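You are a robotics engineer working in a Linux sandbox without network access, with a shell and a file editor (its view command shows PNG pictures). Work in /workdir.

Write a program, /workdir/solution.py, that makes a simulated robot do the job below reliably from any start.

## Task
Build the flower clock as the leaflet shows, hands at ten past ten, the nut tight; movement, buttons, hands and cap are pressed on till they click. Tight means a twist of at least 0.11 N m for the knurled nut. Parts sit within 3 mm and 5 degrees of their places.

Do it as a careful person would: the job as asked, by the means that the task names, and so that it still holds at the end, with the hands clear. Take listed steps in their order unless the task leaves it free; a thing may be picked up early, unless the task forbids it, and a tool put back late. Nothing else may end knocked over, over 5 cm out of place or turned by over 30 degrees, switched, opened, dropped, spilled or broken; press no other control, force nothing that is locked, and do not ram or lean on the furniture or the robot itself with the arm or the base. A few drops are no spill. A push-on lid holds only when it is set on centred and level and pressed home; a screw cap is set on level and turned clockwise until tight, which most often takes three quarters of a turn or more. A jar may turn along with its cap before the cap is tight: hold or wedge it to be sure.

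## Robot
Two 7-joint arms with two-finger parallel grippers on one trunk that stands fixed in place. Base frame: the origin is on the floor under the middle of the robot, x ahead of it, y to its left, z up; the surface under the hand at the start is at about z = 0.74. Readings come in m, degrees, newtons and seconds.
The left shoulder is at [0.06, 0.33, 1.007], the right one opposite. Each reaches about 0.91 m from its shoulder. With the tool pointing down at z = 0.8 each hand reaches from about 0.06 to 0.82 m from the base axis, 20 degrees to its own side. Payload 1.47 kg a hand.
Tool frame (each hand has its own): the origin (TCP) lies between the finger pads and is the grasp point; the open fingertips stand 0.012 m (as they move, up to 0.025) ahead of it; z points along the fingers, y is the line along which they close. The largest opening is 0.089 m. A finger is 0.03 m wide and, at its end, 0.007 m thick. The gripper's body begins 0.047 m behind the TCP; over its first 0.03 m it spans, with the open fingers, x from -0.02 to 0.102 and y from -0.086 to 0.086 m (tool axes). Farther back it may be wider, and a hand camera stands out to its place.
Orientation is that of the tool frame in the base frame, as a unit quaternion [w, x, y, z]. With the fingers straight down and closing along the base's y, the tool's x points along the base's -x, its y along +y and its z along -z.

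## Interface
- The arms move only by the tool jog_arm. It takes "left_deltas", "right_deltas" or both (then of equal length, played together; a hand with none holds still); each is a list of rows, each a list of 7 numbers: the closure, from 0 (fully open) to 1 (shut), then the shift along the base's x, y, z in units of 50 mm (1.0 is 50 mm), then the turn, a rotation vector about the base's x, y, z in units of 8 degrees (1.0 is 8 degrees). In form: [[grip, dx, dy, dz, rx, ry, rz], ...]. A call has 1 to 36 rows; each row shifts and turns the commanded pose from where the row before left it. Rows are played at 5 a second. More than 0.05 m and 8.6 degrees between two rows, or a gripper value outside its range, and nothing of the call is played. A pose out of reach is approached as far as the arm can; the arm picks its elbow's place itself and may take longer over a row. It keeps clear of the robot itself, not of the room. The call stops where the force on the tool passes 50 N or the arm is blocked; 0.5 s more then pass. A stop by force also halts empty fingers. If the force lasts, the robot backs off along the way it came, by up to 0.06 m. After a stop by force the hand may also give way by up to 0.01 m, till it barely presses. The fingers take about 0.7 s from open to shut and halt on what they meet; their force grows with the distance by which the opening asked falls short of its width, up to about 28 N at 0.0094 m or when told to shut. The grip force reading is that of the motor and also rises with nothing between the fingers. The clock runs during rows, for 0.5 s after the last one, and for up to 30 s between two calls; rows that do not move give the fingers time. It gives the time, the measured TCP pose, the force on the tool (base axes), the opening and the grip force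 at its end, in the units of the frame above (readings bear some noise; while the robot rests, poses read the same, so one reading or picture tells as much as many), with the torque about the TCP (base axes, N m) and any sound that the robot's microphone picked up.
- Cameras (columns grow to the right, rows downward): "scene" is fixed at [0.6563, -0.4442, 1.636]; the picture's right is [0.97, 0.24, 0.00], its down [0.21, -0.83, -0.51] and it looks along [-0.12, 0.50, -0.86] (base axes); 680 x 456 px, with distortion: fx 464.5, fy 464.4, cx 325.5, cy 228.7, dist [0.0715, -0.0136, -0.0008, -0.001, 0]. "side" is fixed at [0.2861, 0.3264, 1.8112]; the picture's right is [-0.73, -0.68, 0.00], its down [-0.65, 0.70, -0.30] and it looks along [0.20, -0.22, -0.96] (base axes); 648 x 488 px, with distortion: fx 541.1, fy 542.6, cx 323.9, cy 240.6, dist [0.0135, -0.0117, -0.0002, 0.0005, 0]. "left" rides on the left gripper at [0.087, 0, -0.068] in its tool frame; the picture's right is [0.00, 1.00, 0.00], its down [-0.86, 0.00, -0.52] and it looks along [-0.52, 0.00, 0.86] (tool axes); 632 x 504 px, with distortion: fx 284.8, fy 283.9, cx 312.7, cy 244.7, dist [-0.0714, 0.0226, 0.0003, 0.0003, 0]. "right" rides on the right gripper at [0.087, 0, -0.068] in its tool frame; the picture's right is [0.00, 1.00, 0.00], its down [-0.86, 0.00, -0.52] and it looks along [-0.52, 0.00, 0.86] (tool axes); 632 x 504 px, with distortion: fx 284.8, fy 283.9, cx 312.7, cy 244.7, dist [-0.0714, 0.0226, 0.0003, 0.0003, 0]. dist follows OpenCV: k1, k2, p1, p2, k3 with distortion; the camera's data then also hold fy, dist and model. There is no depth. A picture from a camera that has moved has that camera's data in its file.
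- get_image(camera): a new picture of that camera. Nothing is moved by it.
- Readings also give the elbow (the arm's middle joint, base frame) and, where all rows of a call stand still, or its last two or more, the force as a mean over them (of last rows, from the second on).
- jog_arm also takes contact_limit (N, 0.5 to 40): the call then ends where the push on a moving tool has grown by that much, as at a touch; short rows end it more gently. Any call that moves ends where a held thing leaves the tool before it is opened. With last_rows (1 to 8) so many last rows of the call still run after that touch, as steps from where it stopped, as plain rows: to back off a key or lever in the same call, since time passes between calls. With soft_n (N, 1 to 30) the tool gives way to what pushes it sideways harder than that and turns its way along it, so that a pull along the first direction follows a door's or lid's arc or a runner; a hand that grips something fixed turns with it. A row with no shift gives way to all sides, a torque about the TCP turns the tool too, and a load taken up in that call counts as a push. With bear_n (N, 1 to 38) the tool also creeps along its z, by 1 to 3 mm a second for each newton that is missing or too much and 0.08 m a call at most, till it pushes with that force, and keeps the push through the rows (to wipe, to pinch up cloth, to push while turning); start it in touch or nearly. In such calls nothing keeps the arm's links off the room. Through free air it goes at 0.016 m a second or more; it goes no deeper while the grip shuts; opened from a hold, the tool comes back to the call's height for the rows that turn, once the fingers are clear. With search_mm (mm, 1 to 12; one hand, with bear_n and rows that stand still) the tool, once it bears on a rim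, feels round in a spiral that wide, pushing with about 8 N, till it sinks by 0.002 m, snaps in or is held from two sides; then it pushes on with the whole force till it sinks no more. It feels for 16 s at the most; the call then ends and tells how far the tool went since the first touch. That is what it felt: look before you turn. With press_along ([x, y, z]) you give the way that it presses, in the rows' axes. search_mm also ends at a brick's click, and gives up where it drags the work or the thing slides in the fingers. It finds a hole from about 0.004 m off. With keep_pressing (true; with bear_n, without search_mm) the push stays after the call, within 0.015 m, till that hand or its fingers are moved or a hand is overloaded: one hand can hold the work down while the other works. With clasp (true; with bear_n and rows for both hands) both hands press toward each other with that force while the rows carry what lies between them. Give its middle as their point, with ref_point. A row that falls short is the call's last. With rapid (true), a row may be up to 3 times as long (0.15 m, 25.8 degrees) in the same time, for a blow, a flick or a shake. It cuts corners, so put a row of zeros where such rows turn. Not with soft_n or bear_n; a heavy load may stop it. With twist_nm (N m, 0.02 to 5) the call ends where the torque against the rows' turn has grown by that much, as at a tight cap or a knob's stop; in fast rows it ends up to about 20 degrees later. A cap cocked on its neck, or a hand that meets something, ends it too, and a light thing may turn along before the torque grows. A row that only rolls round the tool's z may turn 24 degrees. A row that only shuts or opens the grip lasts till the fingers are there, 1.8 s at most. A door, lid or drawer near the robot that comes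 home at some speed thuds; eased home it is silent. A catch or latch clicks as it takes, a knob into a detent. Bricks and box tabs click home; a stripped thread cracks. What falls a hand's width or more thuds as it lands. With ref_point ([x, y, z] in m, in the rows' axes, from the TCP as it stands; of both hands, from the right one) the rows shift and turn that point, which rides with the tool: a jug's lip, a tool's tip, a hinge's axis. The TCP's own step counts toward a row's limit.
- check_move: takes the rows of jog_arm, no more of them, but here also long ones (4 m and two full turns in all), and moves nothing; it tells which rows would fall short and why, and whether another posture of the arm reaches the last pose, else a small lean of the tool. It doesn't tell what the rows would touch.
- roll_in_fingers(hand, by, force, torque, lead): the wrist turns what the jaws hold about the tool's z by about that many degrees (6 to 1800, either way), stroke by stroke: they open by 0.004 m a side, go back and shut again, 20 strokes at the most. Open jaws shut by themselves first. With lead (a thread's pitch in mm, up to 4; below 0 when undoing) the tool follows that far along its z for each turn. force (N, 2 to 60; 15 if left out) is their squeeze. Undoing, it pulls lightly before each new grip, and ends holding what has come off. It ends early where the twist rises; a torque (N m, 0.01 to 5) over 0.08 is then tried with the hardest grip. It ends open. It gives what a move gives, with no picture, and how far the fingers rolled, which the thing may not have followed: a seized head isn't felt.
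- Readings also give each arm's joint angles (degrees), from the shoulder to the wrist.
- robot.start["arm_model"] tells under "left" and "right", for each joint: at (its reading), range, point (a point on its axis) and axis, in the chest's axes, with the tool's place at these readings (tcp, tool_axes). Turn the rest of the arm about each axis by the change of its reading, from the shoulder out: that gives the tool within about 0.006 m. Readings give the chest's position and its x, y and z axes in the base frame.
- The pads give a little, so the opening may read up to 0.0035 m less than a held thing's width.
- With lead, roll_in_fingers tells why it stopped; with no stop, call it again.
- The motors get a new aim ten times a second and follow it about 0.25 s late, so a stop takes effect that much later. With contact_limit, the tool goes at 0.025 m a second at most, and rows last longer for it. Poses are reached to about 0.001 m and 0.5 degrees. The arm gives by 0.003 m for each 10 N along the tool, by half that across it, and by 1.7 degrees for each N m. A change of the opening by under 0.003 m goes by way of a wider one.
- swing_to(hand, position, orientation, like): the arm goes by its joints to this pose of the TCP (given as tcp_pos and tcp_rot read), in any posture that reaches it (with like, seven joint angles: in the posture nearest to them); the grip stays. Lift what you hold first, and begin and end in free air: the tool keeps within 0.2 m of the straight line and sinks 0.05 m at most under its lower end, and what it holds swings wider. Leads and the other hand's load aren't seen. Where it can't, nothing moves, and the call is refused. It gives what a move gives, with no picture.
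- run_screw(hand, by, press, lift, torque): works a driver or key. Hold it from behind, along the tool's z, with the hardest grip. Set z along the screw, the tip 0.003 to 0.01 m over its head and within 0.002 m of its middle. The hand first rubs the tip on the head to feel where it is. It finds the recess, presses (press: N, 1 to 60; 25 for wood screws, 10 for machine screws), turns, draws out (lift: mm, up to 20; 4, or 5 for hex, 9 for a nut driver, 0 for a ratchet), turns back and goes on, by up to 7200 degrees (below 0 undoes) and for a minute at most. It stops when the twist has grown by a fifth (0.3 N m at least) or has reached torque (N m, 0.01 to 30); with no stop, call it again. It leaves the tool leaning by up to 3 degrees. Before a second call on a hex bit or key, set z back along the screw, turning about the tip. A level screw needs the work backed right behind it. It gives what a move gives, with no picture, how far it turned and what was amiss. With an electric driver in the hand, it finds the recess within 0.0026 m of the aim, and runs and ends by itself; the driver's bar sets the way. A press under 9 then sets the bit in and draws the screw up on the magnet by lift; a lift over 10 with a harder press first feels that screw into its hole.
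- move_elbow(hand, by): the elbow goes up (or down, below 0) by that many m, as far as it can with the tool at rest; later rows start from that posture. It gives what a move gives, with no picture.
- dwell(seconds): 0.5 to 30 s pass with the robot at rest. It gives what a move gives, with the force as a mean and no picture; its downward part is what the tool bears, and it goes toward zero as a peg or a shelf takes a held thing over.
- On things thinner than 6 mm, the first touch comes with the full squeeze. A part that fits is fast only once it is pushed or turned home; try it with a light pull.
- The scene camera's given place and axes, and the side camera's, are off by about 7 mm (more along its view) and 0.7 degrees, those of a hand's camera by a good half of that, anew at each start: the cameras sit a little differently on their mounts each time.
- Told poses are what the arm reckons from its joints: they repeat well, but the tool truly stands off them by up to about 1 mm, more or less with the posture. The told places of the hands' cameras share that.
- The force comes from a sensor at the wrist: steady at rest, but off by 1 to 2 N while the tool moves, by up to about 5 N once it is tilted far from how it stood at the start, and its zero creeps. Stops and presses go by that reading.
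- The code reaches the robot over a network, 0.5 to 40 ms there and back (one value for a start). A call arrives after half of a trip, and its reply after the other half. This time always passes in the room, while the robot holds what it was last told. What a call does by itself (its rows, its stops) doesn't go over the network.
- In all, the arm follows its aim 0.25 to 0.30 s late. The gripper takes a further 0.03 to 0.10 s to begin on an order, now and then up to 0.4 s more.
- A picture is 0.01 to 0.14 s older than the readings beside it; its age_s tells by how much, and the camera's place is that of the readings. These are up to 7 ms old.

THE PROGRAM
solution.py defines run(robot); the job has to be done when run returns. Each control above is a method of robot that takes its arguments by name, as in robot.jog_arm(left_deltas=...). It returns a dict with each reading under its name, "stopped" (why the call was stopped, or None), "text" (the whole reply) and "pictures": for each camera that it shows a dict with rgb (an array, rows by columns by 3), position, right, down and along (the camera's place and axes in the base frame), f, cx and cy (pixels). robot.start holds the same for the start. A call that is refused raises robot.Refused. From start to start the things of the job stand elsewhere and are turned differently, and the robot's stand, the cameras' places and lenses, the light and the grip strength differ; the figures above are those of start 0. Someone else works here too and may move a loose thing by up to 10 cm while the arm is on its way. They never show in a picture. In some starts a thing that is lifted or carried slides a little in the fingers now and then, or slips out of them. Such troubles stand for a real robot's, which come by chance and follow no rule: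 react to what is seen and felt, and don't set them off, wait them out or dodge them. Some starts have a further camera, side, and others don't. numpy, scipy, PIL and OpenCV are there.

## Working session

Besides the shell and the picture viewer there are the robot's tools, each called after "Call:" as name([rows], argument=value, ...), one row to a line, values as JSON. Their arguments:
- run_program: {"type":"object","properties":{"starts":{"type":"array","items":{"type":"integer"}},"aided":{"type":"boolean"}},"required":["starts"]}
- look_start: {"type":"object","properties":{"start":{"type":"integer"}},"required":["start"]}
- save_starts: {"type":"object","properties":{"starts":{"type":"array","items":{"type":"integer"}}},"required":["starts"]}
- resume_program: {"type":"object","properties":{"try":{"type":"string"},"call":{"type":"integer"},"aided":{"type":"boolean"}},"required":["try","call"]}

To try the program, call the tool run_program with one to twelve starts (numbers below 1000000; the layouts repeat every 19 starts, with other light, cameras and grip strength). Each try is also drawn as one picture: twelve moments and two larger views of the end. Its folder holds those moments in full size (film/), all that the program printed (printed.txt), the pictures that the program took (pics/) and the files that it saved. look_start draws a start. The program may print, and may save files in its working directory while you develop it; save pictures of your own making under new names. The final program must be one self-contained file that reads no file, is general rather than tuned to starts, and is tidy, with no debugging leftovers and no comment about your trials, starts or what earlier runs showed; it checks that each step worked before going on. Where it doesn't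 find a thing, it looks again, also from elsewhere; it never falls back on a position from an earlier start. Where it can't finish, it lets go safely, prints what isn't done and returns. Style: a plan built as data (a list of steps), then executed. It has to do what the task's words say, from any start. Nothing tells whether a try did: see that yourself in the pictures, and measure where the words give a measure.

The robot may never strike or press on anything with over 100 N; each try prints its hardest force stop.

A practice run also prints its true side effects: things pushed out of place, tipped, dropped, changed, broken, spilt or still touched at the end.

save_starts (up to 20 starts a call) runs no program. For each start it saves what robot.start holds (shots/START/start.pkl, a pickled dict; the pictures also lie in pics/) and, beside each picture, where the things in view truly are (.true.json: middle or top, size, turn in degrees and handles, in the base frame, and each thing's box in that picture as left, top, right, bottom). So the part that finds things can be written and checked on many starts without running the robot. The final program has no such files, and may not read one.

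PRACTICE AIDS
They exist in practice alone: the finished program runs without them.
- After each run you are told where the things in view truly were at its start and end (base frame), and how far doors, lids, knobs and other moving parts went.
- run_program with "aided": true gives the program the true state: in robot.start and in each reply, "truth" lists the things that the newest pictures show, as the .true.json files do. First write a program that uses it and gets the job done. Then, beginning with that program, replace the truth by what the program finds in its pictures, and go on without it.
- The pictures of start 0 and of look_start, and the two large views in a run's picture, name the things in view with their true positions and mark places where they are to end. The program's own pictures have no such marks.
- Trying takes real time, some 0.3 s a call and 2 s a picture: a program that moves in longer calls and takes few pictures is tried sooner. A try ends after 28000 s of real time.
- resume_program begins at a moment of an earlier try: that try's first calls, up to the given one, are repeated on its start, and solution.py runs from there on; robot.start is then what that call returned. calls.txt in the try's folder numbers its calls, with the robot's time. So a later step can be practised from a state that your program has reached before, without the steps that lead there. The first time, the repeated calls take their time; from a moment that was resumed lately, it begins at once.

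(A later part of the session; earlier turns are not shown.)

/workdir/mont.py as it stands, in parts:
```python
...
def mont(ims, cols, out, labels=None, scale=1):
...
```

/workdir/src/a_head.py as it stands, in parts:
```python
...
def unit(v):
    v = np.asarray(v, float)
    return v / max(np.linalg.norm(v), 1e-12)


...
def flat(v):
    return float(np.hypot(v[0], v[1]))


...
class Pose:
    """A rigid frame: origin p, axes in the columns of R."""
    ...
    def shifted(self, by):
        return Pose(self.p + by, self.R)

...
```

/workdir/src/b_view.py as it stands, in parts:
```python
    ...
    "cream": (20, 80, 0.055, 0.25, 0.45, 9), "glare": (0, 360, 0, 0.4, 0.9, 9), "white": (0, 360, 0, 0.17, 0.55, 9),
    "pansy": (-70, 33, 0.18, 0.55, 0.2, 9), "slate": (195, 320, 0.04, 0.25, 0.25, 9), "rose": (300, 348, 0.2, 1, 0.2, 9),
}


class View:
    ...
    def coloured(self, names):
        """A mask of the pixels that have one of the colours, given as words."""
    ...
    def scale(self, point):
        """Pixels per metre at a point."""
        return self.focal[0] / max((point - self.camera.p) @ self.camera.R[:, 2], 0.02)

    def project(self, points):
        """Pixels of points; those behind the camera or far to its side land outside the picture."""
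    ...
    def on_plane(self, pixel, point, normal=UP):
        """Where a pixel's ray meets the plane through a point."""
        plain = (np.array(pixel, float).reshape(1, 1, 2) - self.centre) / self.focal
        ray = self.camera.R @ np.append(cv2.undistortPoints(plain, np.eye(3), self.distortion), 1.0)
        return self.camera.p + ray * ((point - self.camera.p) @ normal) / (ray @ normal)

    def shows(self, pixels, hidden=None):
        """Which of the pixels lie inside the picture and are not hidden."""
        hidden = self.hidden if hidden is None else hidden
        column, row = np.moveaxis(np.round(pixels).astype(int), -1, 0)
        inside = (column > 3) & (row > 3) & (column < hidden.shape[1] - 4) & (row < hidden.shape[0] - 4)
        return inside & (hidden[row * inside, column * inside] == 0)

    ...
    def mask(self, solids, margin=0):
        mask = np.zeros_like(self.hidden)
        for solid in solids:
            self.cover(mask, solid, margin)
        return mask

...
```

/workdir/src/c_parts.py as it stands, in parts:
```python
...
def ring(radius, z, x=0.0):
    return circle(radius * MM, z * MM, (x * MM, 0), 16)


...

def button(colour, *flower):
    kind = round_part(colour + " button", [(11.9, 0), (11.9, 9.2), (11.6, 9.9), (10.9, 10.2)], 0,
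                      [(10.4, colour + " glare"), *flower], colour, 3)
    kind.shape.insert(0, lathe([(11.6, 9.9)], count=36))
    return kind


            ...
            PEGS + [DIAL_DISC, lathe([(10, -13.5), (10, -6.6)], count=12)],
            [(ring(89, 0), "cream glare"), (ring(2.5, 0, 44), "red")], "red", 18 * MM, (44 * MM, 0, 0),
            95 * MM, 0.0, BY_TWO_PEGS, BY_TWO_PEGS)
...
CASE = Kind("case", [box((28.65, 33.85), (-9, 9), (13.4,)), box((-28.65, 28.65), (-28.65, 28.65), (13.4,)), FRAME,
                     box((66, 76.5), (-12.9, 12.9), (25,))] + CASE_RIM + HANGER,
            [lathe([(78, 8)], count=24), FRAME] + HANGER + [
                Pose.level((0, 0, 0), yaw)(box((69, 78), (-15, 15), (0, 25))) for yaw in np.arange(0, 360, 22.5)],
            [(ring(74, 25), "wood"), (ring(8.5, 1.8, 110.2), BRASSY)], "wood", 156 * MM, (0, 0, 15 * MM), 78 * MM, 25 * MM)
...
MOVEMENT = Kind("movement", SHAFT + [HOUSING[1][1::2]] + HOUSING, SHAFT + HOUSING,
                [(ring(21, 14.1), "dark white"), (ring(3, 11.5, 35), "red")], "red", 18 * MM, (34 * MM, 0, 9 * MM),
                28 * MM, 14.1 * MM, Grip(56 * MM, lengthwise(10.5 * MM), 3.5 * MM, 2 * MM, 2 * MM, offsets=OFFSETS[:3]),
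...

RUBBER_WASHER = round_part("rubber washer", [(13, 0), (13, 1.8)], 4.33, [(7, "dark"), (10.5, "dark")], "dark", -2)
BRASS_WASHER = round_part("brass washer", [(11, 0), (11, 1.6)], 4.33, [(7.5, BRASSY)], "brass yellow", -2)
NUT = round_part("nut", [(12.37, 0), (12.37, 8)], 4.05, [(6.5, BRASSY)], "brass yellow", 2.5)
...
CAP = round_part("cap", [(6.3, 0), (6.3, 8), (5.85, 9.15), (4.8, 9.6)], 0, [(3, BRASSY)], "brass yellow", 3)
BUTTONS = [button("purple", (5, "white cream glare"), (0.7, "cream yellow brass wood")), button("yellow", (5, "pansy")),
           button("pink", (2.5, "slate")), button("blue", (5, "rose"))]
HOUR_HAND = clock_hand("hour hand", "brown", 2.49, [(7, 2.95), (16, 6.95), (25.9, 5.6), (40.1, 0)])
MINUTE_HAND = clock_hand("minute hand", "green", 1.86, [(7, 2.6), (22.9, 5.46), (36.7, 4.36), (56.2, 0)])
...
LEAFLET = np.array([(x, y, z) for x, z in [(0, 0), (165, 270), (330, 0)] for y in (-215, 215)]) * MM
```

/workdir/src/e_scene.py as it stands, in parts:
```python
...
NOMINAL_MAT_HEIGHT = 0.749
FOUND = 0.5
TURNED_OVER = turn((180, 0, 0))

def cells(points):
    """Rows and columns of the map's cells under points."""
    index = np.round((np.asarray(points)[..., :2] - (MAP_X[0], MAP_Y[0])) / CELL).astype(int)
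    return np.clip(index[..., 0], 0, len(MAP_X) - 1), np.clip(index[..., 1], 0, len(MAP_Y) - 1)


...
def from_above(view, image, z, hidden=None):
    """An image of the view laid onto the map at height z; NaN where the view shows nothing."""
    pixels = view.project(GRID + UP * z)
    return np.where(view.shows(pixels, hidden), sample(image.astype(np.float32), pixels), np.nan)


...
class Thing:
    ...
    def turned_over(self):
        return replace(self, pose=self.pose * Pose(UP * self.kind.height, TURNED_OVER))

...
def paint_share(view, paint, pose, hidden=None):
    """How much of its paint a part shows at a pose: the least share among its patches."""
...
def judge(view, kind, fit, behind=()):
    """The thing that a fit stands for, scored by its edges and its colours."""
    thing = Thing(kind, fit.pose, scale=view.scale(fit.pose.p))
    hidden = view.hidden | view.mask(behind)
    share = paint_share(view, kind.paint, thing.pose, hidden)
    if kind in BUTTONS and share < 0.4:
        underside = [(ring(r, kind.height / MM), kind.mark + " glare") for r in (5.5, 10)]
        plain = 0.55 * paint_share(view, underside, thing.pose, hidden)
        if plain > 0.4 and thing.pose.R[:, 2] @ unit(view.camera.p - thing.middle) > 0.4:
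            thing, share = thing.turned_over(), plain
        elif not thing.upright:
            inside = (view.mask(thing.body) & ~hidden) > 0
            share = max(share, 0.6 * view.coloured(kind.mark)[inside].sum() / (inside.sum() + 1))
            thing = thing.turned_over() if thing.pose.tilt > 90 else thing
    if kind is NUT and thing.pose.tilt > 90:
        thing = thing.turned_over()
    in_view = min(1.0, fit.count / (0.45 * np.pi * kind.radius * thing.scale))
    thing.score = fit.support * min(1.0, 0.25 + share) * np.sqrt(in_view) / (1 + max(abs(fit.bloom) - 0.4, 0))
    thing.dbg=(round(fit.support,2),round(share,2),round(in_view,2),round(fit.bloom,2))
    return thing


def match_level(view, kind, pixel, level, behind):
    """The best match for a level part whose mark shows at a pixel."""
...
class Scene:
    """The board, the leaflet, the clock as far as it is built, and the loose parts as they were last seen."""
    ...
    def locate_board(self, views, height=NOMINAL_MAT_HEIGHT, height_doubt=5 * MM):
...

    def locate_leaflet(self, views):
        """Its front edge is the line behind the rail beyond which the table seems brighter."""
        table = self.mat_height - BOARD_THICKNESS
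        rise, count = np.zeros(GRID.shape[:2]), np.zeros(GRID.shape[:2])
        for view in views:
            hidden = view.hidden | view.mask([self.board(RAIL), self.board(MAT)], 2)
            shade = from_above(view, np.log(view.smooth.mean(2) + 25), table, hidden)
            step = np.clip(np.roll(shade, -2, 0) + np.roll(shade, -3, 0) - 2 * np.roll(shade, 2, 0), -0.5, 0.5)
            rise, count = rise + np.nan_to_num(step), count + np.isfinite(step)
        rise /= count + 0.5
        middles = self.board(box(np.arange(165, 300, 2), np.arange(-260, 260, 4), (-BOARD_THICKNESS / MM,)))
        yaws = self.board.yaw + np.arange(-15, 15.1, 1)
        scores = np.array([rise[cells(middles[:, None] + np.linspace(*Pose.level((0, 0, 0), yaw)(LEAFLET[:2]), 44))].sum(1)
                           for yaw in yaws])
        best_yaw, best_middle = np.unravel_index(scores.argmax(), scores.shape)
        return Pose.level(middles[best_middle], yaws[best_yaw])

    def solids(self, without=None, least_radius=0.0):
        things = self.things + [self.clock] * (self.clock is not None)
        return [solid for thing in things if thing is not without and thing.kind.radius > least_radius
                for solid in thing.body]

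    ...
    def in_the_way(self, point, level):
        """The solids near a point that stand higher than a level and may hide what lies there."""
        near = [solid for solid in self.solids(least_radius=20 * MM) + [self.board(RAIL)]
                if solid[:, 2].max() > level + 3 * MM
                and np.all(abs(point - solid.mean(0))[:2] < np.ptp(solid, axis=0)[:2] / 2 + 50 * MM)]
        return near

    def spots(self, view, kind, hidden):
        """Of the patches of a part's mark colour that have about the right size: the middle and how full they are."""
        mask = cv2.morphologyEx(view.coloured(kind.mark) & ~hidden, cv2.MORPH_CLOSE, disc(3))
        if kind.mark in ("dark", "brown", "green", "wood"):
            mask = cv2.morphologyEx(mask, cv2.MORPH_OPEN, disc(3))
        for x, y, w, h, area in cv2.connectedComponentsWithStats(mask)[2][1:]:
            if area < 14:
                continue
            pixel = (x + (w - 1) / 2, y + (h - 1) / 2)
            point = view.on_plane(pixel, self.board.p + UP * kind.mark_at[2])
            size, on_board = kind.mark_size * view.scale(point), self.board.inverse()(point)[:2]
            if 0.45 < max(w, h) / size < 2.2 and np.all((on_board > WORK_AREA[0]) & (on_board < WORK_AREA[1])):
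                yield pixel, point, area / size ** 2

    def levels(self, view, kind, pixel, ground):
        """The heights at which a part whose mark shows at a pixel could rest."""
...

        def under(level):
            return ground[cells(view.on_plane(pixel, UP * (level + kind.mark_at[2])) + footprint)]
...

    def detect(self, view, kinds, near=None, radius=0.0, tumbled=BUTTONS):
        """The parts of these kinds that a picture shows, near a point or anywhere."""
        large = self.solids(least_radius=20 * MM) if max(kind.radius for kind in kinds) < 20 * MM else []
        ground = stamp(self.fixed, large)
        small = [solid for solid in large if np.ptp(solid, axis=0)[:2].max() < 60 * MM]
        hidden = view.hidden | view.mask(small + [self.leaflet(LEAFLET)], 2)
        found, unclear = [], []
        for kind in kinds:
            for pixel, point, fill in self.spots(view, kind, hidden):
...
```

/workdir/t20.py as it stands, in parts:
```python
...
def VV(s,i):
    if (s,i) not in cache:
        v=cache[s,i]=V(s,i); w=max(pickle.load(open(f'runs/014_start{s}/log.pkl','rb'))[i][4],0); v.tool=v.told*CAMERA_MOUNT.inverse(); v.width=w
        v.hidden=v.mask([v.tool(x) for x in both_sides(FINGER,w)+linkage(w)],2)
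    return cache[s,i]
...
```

```bash
cd /workdir && python - <<'E'
p='src/e_scene.py'; s=open(p).read()
a=s.index("        def under(level):"); b=s.index("    def detect(")
s=s[:a]+'''        levels = []
        for level in self.mat_height + RESTING_LEVELS:
            under = ground[cells(view.on_plane(pixel, UP * (level + kind.mark_at[2])) + footprint)]
            under = under[abs(under - level) < 1.1 * MM]
            if len(under) > 0.1 * len(footprint):
                levels.append(float(under.max()))
        return levels

'''+s[b:]
s=s.replace("FOUND = 0.5\n","RESTING_LEVELS = np.array([-9, 0, 8, 17, 23.3, 31.3]) * MM  # table, mat, blocks, stand, movement, dial\nFOUND = 0.5\n")
open(p,'w').write(s)
E
cat > t31.py <<'E'
from t27 import *
ims=[]
for s,n,p,k in((1,'purple',(.437,-.361,.751),BUTTONS[0]),(3,'purple',(.895,-.256,.745),BUTTONS[0]),(4,'purple',(.451,-.306,.754),BUTTONS[0]),(8,'purple',(.42,-.362,.745),BUTTONS[0]),(11,'m',(.884,-.275,.75),MOVEMENT),(4,'r',(.482-.0,.215,.758),RUBBER_WASHER),(2,'d',(.502,.42,.78),DIAL)):
    sc=Scene(); vs=[VV(s,i) for i in (0,1,2,3,5,7)]; sc.locate_board(vs,.749,.0002); p=np.array(p)
    for i,v in enumerate(vs):
        u=v.project(p)
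        if not v.shows(u[None])[0]: continue
        sp=[(px,pt) for px,pt,f in sc.spots(v,k,v.hidden) if flat(pt-p)<.02+k.radius]
        out=[]
        for px,pt in sp:
            for l in sc.levels(v,k,px,sc.fixed):
                t=match_level(v,k,px,l,[]); out.append((round(l,3),round(float(t.score),2),tuple(map(float,getattr(t,'dbg',())))))
        print(s,n,i,len(sp),out)
        r=int((k.radius+.015)*v.scale(p)); x,y=u.astype(int); sl=np.s_[max(y-r,0):y+r,max(x-r,0):x+r]
        ims.append(np.vstack([cv2.resize(v.rgb[sl],(130,130),interpolation=cv2.INTER_CUBIC),cv2.resize(np.dstack([v.coloured(k.mark)[sl]*255]*3),(130,130),interpolation=0)]))
mont(ims,12,'v/m.png')
E
rm -f v/m.png; python t31.py
```

```text
1 purple 1 1 [(0.74, 0.49, (0.61, 0.56, 1.0, -0.34)), (0.749, 0.46, (0.59, 0.56, 1.0, -0.43))]
3 purple 1 1 [(0.74, 0.51, (0.74, 0.44, 1.0, -0.09))]
3 purple 3 1 [(0.74, 0.44, (0.71, 0.38, 1.0, -0.0))]
4 purple 1 1 [(0.748, 0.38, (0.86, 0.19, 1.0, -0.04))]
4 purple 5 1 [(0.748, 0.22, (0.87, 0.0, 1.0, 0.08))]
8 purple 1 1 [(0.739, 0.19, (0.85, 0.0, 1.0, 0.5))]
11 m 1 1 [(0.74, 0.83, (0.83, 0.88, 1.0, -0.05))]
11 m 3 1 [(0.741, 0.82, (0.82, 0.88, 1.0, 0.06))]
4 r 0 2 [(0.748, 0.48, (0.96, 0.25, 1.0, -0.12)), (0.756, 0.44, (0.78, 0.31, 1.0, -0.03)), (0.748, 0.48, (0.96, 0.25, 1.0, -0.14)), (0.756, 0.44, (0.78, 0.31, 1.0, -0.02))]
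4 r 5 1 [(0.748, 0.57, (0.76, 0.5, 1.0, -0.13)), (0.756, 0.54, (0.78, 0.44, 1.0, -0.22))]
2 d 0 1 [(np.float64(0.78), 0.62, (0.99, 0.38, 1.0, -0.01))]
```

View /workdir/v/m.png

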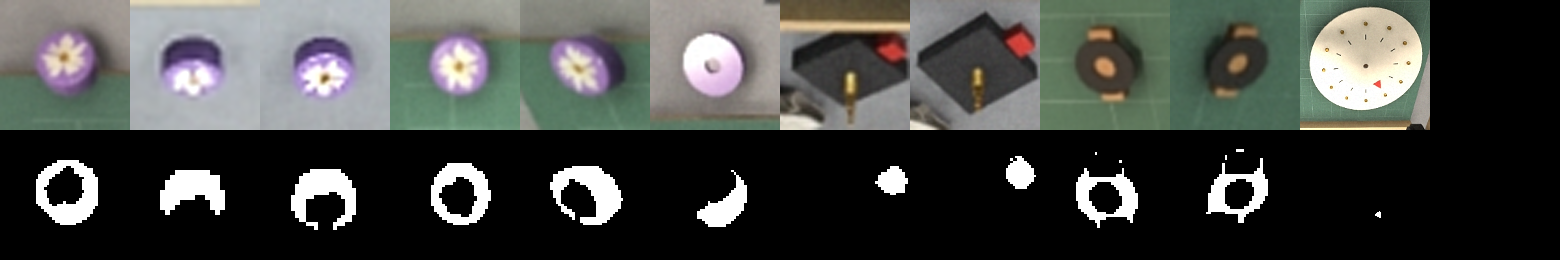

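```bash
cd /workdir && python - <<'E'
p='src/b_view.py'; s=open(p).read()
s=s.replace('''"rose": (300, 348, 0.2, 1, 0.2, 9),
''','''"rose": (300, 348, 0.2, 1, 0.2, 9),
    "umber": (-40, 70, 0, 0.38, 0, 0.33),
''')
open(p,'w').write(s)
p='src/c_parts.py'; s=open(p).read()
s=s.replace('[(7, "dark"), (10.5, "dark")], "dark", -2)','[(8, "dark umber")], "dark umber", -2)')
s=s.replace('"cream glare"), (ring(2.5','"cream white glare"), (ring(2.5')
s=s.replace('[(ring(21, 14.1), "dark white")','[(ring(21, 14.1), "dark umber slate white")')
s=s.replace('''def button(colour, *flower):''','''def button(colour, flower_radius, flower):''').replace('''[(10.4, colour + " glare"), *flower], colour, 3)''','''[(10.4, colour + " glare"), (flower_radius, flower)], colour, 3)''')
a=s.index("BUTTONS = ["); b=s.index("HOUR_HAND = ")
s=s[:a]+'''BUTTONS = [button("purple", 1.6, "cream yellow brass wood"), button("yellow", 5, "pansy"),
           button("pink", 2.5, "slate"), button("blue", 4.5, "rose")]
'''+s[b:]
open(p,'w').write(s)
p='src/e_scene.py'; s=open(p).read()
a=s.index("    if kind in BUTTONS and share < 0.4:"); b=s.index("    if kind is NUT and")
s=s[:a]+'''    if kind in BUTTONS and share < 0.35:
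        inside = (view.mask(thing.body) & ~hidden) > 0
        share = max(share, min(0.45, view.coloured(kind.mark)[inside].sum() / (inside.sum() + 1)))
        plain = paint_share(view, [(ring(r, kind.height / MM), kind.mark + " glare") for r in (5.5, 10)], fit.pose, hidden)
        facing = fit.pose.R[:, 2] @ unit(view.camera.p - thing.middle) > 0.4
        if facing and plain > 0.8 and paint_share(view, kind.paint[1:], fit.pose, hidden) < 0.1:
            thing, share = thing.turned_over(), 0.55
        elif thing.pose.tilt > 90:
            thing = thing.turned_over()
'''+s[b:]
s=s.replace('''if kind.mark in ("dark", "brown", "green", "wood"):''','''if kind in (RUBBER_WASHER, HOUR_HAND, MINUTE_HAND, CASE):''').replace("FOUND = 0.5","FOUND = 0.45")
open(p,'w').write(s)
E
cat > t32.py <<'E'
from t27 import *
ims=[]
for s in (11,3,4):
    sc=Scene(); vs=[VV(s,i) for i in (0,1,2,3,5,7)]; sc.locate_board(vs,.749,.0002)
    for v in (vs[4],vs[3]): 
        im=v.rgb.copy(); cv2.polylines(im,[cv2.convexHull(v.project(sc.leaflet(LEAFLET)).astype(np.int32))],True,(255,0,0),1); ims.append(im[150:450])
mont(ims,2,'v/m.png')
E
rm -f v/m.png; python t27.py; python t32.py
```

```text
1 True [0.237 0.072] 9.0 0.8s 4.6s purple button t0/0 s0.61 e2(0.74, 0.56, 1.0, -0.05) | purple button t37/0 s0.61 e3(0.61, 0.81, 1.0, -0.34) | +rubber washer[ 0.929 -0.468  0.74 ]s0.48t0 | +rubber washer[ 0.894 -0.353  0.74 ]s0.46t0 | +hour hand[ 0.669 -0.263  0.751]s0.49t0 | +cap[ 0.69  -0.245  0.753]s0.47t0
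2 True [0.221 0.056] -4.2 0.8s 3.7s purple button t0/30 s0.67 e3(0.91, 0.56, 1.0, 0.05) | +cap[0.51  0.61  0.745]s0.67t0 | +rubber washer[ 0.857 -0.384  0.741]s0.58t0 | +rubber washer[ 0.83  -0.345  0.741]s0.45t0 | +rubber washer[ 0.766 -0.309  0.741]s0.50t0 | +brass washer[ 0.474 -0.308  0.741]s0.48t0
3 True [0.223 0.036] -5.1 0.8s 5.5s MISS purple button[ 0.895 -0.256]t0 | +hour hand[ 0.72  -0.205  0.752]s0.50t0 | +rubber washer[ 1.047 -0.469  0.741]s0.60t0 | +rubber washer[ 0.992 -0.43   0.741]s0.52t0 | +purple button[ 0.887 -0.252  0.752]s0.63t81 | +rubber washer[ 0.945 -0.448  0.741]s0.73t0 | +rubber washer[0.721 0.544 0.741]s0.53t0 | +cap[0.714 0.297 0.785]s0.53t0 | +brass washer[ 0.677 -0.358  0.741]s0.48t0
4 True [ 0.191 -0.072] 0.8 0.8s 4.3s purple button t0/1 s0.56 e1(0.89, 0.45, 1.0, -0.07) | purple button t0/32 s0.63 e1(1.0, 0.45, 1.0, -0.15)
5 True [0.215 0.096] -8.1 0.8s 5.1s MISS purple button[ 0.501 -0.298]t0 | purple button t0/0 s0.57 e1(0.82, 0.45, 1.0, -0.01) | +rubber washer[ 0.981 -0.404  0.741]s0.55t0 | +rubber washer[ 0.868 -0.302  0.741]s0.60t0 | +cap[0.716 0.355 0.754]s0.81t0 | +purple button[ 0.505 -0.308  0.744]s0.75t4 | +rubber washer[ 0.889 -0.398  0.741]s0.53t0
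6 True [0.223 0.044] -9.0 0.8s 5.2s purple button t0/7 s0.80 e5(0.89, 0.75, 1.0, 0.13) | purple button t39/0 s0.62 e1(0.89, 0.45, 1.0, -0.2) | +cap[0.641 0.548 0.745]s0.54t0 | +rubber washer[ 0.964 -0.137  0.741]s0.49t0 | +rubber washer[ 0.929 -0.41   0.741]s0.48t0 | +rubber washer[ 0.782 -0.066  0.741]s0.46t0
7 True [0.213 0.068] 0.1 0.8s 4.6s purple button t0/40 s0.69 e2(0.94, 0.56, 1.0, -0.19) | +blue button[ 0.504 -0.408  0.749]s0.80t32 | +rubber washer[ 0.778 -0.376  0.742]s0.59t0 | +rubber washer[ 0.931 -0.372  0.742]s0.53t0 | +rubber washer[ 0.868 -0.407  0.742]s0.53t0 | +cap[ 0.719 -0.272  0.763]s0.53t0
8 True [0.215 0.14 ] -4.1 0.8s 4.7s yellow button t36/0 s0.97 e2(0.97, 0.94, 1.0, 0.19) | purple button t180/18 s0.56 e2(1.0, 0.37, 1.0, 0.01) | +rubber washer[ 0.944 -0.365  0.74 ]s0.47t0 | +rubber washer[ 0.926 -0.471  0.74 ]s0.56t0 | +rubber washer[ 0.887 -0.36   0.74 ]s0.49t0 | +rubber washer[ 0.862 -0.397  0.74 ]s0.54t0
10 True [ 0.229 -0.052] -4.9 0.8s 3.3s +rubber washer[ 0.85  -0.254  0.741]s0.67t0
11 True [ 0.201 -0.14 ] 3.1 0.8s 4.8s MISS movement[ 0.884 -0.275]t0 | +rubber washer[0.831 0.04  0.742]s0.45t0 | +rubber washer[ 1.046 -0.467  0.741]s0.53t0 | +rubber washer[ 0.934 -0.433  0.741]s0.50t0 | +rubber washer[ 0.917 -0.357  0.741]s0.70t0 | +rubber washer[ 0.855 -0.264  0.741]s0.64t0
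12 True [0.217 0.116] -7.7 0.8s 4.7s +cap[ 0.689 -0.035  0.753]s0.81t0 | +rubber washer[ 0.902 -0.476  0.74 ]s0.54t0
```

View /workdir/v/m.png

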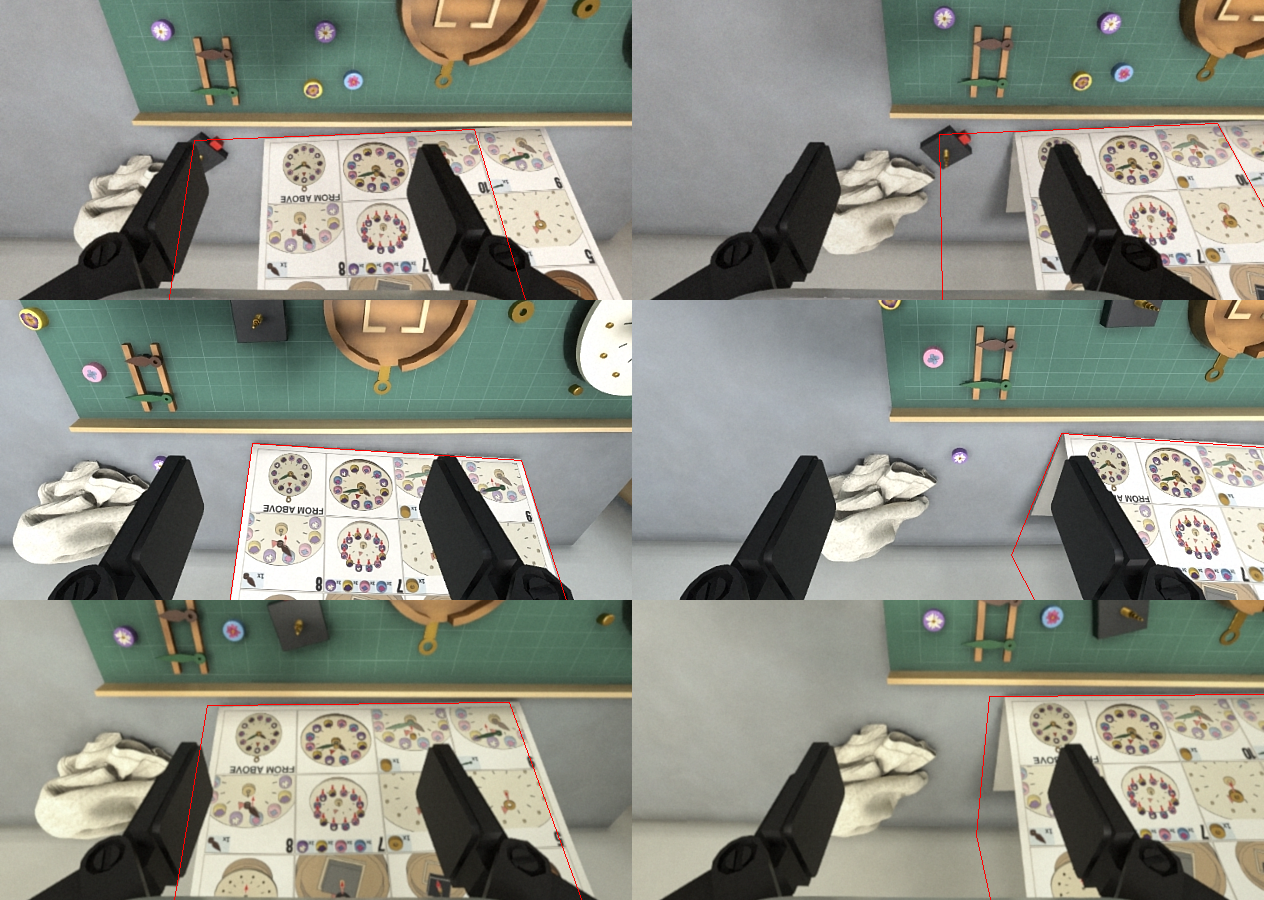

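```bash
cd /workdir && python - <<'E'
p='src/e_scene.py'; s=open(p).read()
a=s.index("    def locate_leaflet"); b=s.index("    def solids(")
s=s[:a]+'''    def locate_leaflet(self, views):
        """Its front edge is the line behind the rail where the table gives way to something paler."""
        evidence = []
        for view in views:
            hidden = view.hidden | view.mask([self.board(RAIL), self.board(MAT)], 2)
            shade = from_above(view, np.log(view.smooth.mean(2) + 25), self.mat_height - BOARD_THICKNESS, hidden)
            rise = np.roll(shade, -2, 0) + np.roll(shade, -3, 0) - 2 * np.roll(shade, 2, 0)
            evidence.append(np.clip([rise, 2 * (np.roll(shade, -4, 0) - np.nanmedian(shade))], -0.5, 0.5))
        merit = (np.nansum(evidence, 0) / (np.isfinite(evidence).sum(0) + 0.5)).sum(0)
        middles = self.board(box(np.arange(165, 300, 2), np.arange(-260, 260, 4), (-BOARD_THICKNESS / MM,)))
        poses = [Pose.level((0, 0, 0), self.board.yaw + yaw) for yaw in range(-15, 16)]
        scores = np.array([merit[cells(middles[:, None] + np.linspace(*pose(LEAFLET[:2]), 108))].sum(1) for pose in poses])
        best_pose, best_middle = np.unravel_index(scores.argmax(), scores.shape)
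        return poses[best_pose].shifted(middles[best_middle])

'''+s[b:]
s=s.replace('''        near = [solid for solid in self.solids(least_radius=20 * MM) + [self.board(RAIL)]
                if solid[:, 2].max() > level + 3 * MM
                and np.all(abs(point - solid.mean(0))[:2] < np.ptp(solid, axis=0)[:2] / 2 + 50 * MM)]
        return near
''','''        return [solid for solid in self.solids(least_radius=20 * MM) + [self.board(RAIL)]
                if solid[:, 2].max() > level + 3 * MM
                and np.all(abs(point - solid.mean(0))[:2] < np.ptp(solid, axis=0)[:2] / 2 + 50 * MM)]
''')
open(p,'w').write(s)
E
python t27.py | cut -c1-150
head -c 1500 runs/014_start1/solution.py
```

```text
1 True [0.239 0.064] 9.0 1.3s 4.4s purple button t0/0 s0.61 e2(0.74, 0.56, 1.0, -0.05) | purple button t37/0 s0.61 e3(0.61, 0.81, 1.0, -0.34) | +rubbe
2 True [0.221 0.06 ] -4.2 1.2s 3.3s purple button t0/30 s0.67 e3(0.91, 0.56, 1.0, 0.05) | +cap[0.51  0.61  0.745]s0.67t0 | +rubber washer[ 0.857 -0.38
3 True [0.223 0.04 ] -5.1 1.3s 5.2s MISS purple button[ 0.895 -0.256]t0 | +hour hand[ 0.72  -0.205  0.752]s0.50t0 | +rubber washer[ 1.047 -0.469  0.74
4 True [ 0.193 -0.072] 0.8 1.3s 4.1s purple button t0/1 s0.56 e1(0.89, 0.45, 1.0, -0.07) | purple button t0/32 s0.63 e1(1.0, 0.45, 1.0, -0.15) | +rubb
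5 True [0.213 0.08 ] -8.1 1.4s 4.8s MISS purple button[ 0.501 -0.298]t0 | purple button t0/0 s0.57 e1(0.82, 0.45, 1.0, -0.01) | +rubber washer[ 0.963 
6 True [0.223 0.048] -9.0 1.2s 5.3s purple button t0/7 s0.80 e5(0.89, 0.75, 1.0, 0.12) | purple button t39/0 s0.58 e1(0.83, 0.45, 1.0, -0.18) | +cap[0
7 True [0.213 0.072] 0.1 1.4s 4.6s purple button t0/40 s0.69 e2(0.94, 0.56, 1.0, -0.19) | +blue button[ 0.504 -0.408  0.749]s0.80t32 | +rubber washer[
8 True [0.215 0.128] -4.1 1.4s 4.4s yellow button t36/0 s0.97 e2(0.97, 0.94, 1.0, 0.19) | purple button t180/18 s0.56 e2(1.0, 0.37, 1.0, 0.02) | +rubb
10 True [ 0.229 -0.048] -4.9 1.2s 3.1s 
11 True [ 0.197 -0.048] 3.1 1.2s 4.7s +rubber washer[0.833 0.026 0.741]s0.70t0 | +rubber washer[ 0.934 -0.434  0.741]s0.54t0 | +rubber washer[ 1.046 -
12 True [0.217 0.116] -7.7 1.2s 4.1s +cap[ 0.689 -0.035  0.753]s0.81t0 | +rubber washer[ 0.902 -0.476  0.74 ]s0.54t0
import sys; sys.path.insert(0,'/workdir')
import os, time, numpy as np
from dev import *
def both(d,pl,pr):
    a=d.rows('left',*pl); b=d.rows('right',*pr); n=max(len(a),len(b))
    a=[[a[0][0],*(np.array(a[0][1:])*len(a)/n)]]*n; b=[[b[0][0],*(np.array(b[0][1:])*len(b)/n)]]*n
    f=lambda r:[[float(x) for x in y] for y in r]+[[0.]*7]
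    d.last=d.r.jog_arm(left_deltas=f(a),right_deltas=f(b))
def run(robot):
    d=Dev(robot); t=time.time(); print('wall',t)
    def walk(x):
        if isinstance(x,dict):
            if 'dial' in str(x.get('name','')): yield x
            else:
                for v in x.values(): yield from walk(v)
        elif isinstance(x,(list,tuple)):
            for v in x: yield from walk(v)
    D=next(walk(robot.start['truth'])); D=np.array(D['centre'])[:2]; C=D-[.01,.30]
    log=[]
    def pic(h):
        p=d.pic(h); log.append((h,p['position'],d.last[h+'_tcp_pos'],d.last[h+'_tcp_rot'],d.last[h+'_gripper_width']))
    both(d,([.45,.36,1.0],DOWN),([.45,-.28,1.0],DOWN)); pic('left'); pic('right')
    both(d,([.68,.36,1.0],DOWN),([.68,-.28,1.0],DOWN)); pic('left'); pic('right')
    both(d,([*D,.88],DOWN),([.66,-.02,1.0],DOWN)); pic('left'); pic('right')
    both(d,([*D,.86],Rz(90)@DOWN),([.45,.0,1.0],DOWN)); pic('left'); pic('right')
    both(d,([*D,.84],Rz(180)@DOWN),([.45,-.1,1.0],Rz(-60)@DOWN)); pic('left')
    h='left'; d.jog(h,d.rows(h,[D[0]-.06,D[1]-.155,.83],Rz(180)@DOWN)+d.still(h)); pic(h)
    d.go(h,[.42,.5,.98],Rz(120)@DOWN)
    h='right'
    fo
```

```bash
cd /workdir && python - <<'E'
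import pickle,numpy as np
for s in range(19):
    d=pickle.load(open(f'shots/{s}/start.pkl','rb'))
    print(s,*[f"{h[0]} {np.round(d[h+'_tcp_pos'],2).tolist()} {np.round(d[h+'_tcp_rot'],1).tolist()} {np.round(d[h+'_joint angles']).astype(int).tolist()}" for h in('left','right')])
m=d['arm_model']['right']; print({k:(v if k in('tcp',) else '') for k,v in m.items()} if isinstance(m,dict) else m)
print([ (j['range']) for j in (m['joints'] if 'joints' in m else [])], [j['range'] for j in d['arm_model']['left']['joints']])
E
grep -h "touch" runs/014_start[1-4]/printed.txt | cut -c1-160
```

```text
0 l [0.57, 0.33, 1.0] [0.0, -0.0, 1.0, 0.0] [111, -49, -83, 101, -48, 88, -146] r [0.38, -0.11, 1.08] [0.0, 0.0, 1.0, 0.0] [50, -18, -12, 117, -4, 81, -141]
1 l [0.38, 0.1, 1.07] [0.0, 0.0, 1.0, 0.0] [44, -17, -7, 117, -2, 80, -142] r [0.42, -0.19, 1.08] [0.0, 0.0, 1.0, 0.0] [82, -28, -47, 115, -20, 86, -140]
2 l [0.45, 0.21, 1.05] [0.0, 0.0, 1.0, 0.0] [70, -21, -44, 117, -15, 78, -150] r [0.43, -0.17, 1.04] [0.0, 0.0, 1.0, 0.0] [82, -25, -49, 120, -19, 77, -140]
3 l [0.42, 0.18, 1.01] [0.0, 0.0, 1.0, 0.0] [39, -17, -15, 126, -4, 71, -154] r [0.58, -0.26, 0.99] [0.0, 0.0, 1.0, 0.0] [-58, 38, 87, 99, -39, 81, -145]
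4 l [0.42, 0.2, 1.04] [0.0, 0.0, 1.0, 0.0] [38, -20, -16, 125, -6, 75, -155] r [0.42, -0.2, 1.06] [0.0, -0.0, 1.0, 0.0] [80, -32, -47, 121, -23, 83, -139]
5 l [0.42, 0.19, 1.03] [0.0, -0.0, 1.0, 0.0] [39, -18, -15, 124, -5, 74, -154] r [0.42, -0.19, 1.06] [0.0, 0.0, 1.0, 0.0] [82, -29, -48, 118, -21, 83, -139]
6 l [0.41, 0.21, 1.04] [0.0, 0.0, 1.0, 0.0] [38, -22, -16, 126, -6, 76, -156] r [0.43, -0.16, 1.06] [0.0, 0.0, 1.0, 0.0] [85, -24, -50, 116, -18, 80, -140]
7 l [0.44, 0.14, 1.0] [0.0, 0.0, 1.0, 0.0] [40, -10, -13, 122, -2, 68, -152] r [0.37, -0.28, 1.1] [0.0, 0.0, 1.0, -0.0] [73, -47, -39, 122, -27, 96, -139]
8 l [0.45, 0.22, 1.07] [-0.0, 0.0, 1.0, 0.0] [66, -20, -43, 114, -13, 82, -153] r [0.44, -0.14, 1.0] [-0.0, 0.0, 1.0, 0.0] [68, -12, -38, 122, -7, 68, -147]
9 l [0.5, 0.43, 1.08] [0.0, 0.0, 1.0, 0.0] [-79, -12, 60, 105, 10, 81, 158] r [0.39, -0.07, 1.06] [0.0, 0.0, 1.0, 0.0] [37, -12, 1, 114, 0, 78, -141]
10 l [0.41, 0.29, 1.04] [0.0, 0.0, 1.0, 0.0] [56, -33, -38, 128, -20, 80, -154] r [0.38, -0.09, 1.09] [0.0, 0.0, 1.0, -0.0] [46, -15, -8, 113, -2, 82, -141]
11 l [0.39, 0.25, 1.06] [0.0, 0.0, 1.0, 0.0] [75, -43, -43, 126, -28, 88, -138] r [0.38, -0.57, 1.06] [0.0, 0.0, 1.0, 0.0] [-51, -16, 13, 118, 4, 77, 141]
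12 l [0.39, 0.05, 1.08] [0.0, -0.0, 1.0, -0.0] [33, -9, 7, 109, 1, 81, -141] r [0.48, -0.43, 0.99] [0.0, 0.0, 1.0, 0.0] [-73, -16, 54, 122, 14, 68, 155]
13 l [0.37, 0.12, 1.09] [0.0, -0.0, 1.0, 0.0] [61, -22, -22, 118, -8, 83, -138] r [0.39, -0.25, 1.07] [-0.0, 0.0, 1.0, 0.0] [74, -42, -42, 125, -27, 89, -139]
14 l [0.45, 0.1, 0.99] [0.0, -0.0, 1.0, 0.0] [27, -3, 3, 117, 0, 67, -149] r [0.4, -0.23, 1.06] [0.0, 0.0, 1.0, 0.0] [76, -38, -44, 124, -26, 86, -139]
15 l [0.45, 0.27, 1.0] [0.0, 0.0, 1.0, 0.0] [76, -31, -56, 125, -26, 75, -149] r [0.38, -0.11, 1.07] [0.0, -0.0, 1.0, 0.0] [48, -18, -11, 119, -4, 79, -142]
16 l [0.46, 0.08, 1.0] [-0.0, -0.0, 1.0, 0.0] [28, -2, 3, 114, 0, 68, -148] r [0.55, -0.29, 1.01] [0.0, 0.0, 1.0, -0.0] [-72, 25, 89, 106, -26, 75, -156]
17 l [0.43, 0.17, 1.08] [0.0, 0.0, 1.0, 0.0] [39, -16, -14, 115, -4, 80, -154] r [0.52, -0.24, 0.99] [0.0, 0.0, 1.0, 0.0] [-74, 28, 97, 112, -28, 74, -147]
18 l [0.38, 0.11, 1.09] [-0.0, -0.0, 1.0, 0.0] [60, -19, -21, 115, -7, 84, -139] r [0.38, -0.26, 1.06] [0.0, 0.0, 1.0, 0.0] [73, -44, -42, 127, -27, 89, -139]
{'at': '', 'range': '', 'point': '', 'axis': '', 'slides': '', 'tcp': [0.3833, -0.2596, 0.0557], 'tool_axes': ''}
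touch        t31 [592.2, 20.0, 781.2] F [0.0, 0.2, 0.4] T [-0.01, 0.0, 0.01] w 0.0 gf 22.5 q7 61.9 ["stopped in row 9 (right hand): the force on the tool change
touch        t32 [492.0, 120.7, 781.1] F [-0.3, -0.3, 0.5] T [0.01, 0.0, 0.0] w 0.0 gf 22.9 q7 18.2 ["stopped in row 10 (right hand): the force on the tool chan
touch        t32 [642.6, 69.9, 781.2] F [0.1, -0.1, 0.1] T [-0.01, 0.04, 0.01] w 0.0 gf 22.6 q7 46.2 ["stopped in row 9 (right hand): the force on the tool chan
touch        t32 [592.3, 70.2, 781.6] F [0.2, 0.4, 0.3] T [-0.05, 0.01, 0.0] w 0.0 gf 16.9 q7 13.6 ["stopped in row 9 (right hand): the force on the tool changeTraceback (most recent call last):
  File "<stdin>", line 6, in <module>
KeyError: 'joints'
```

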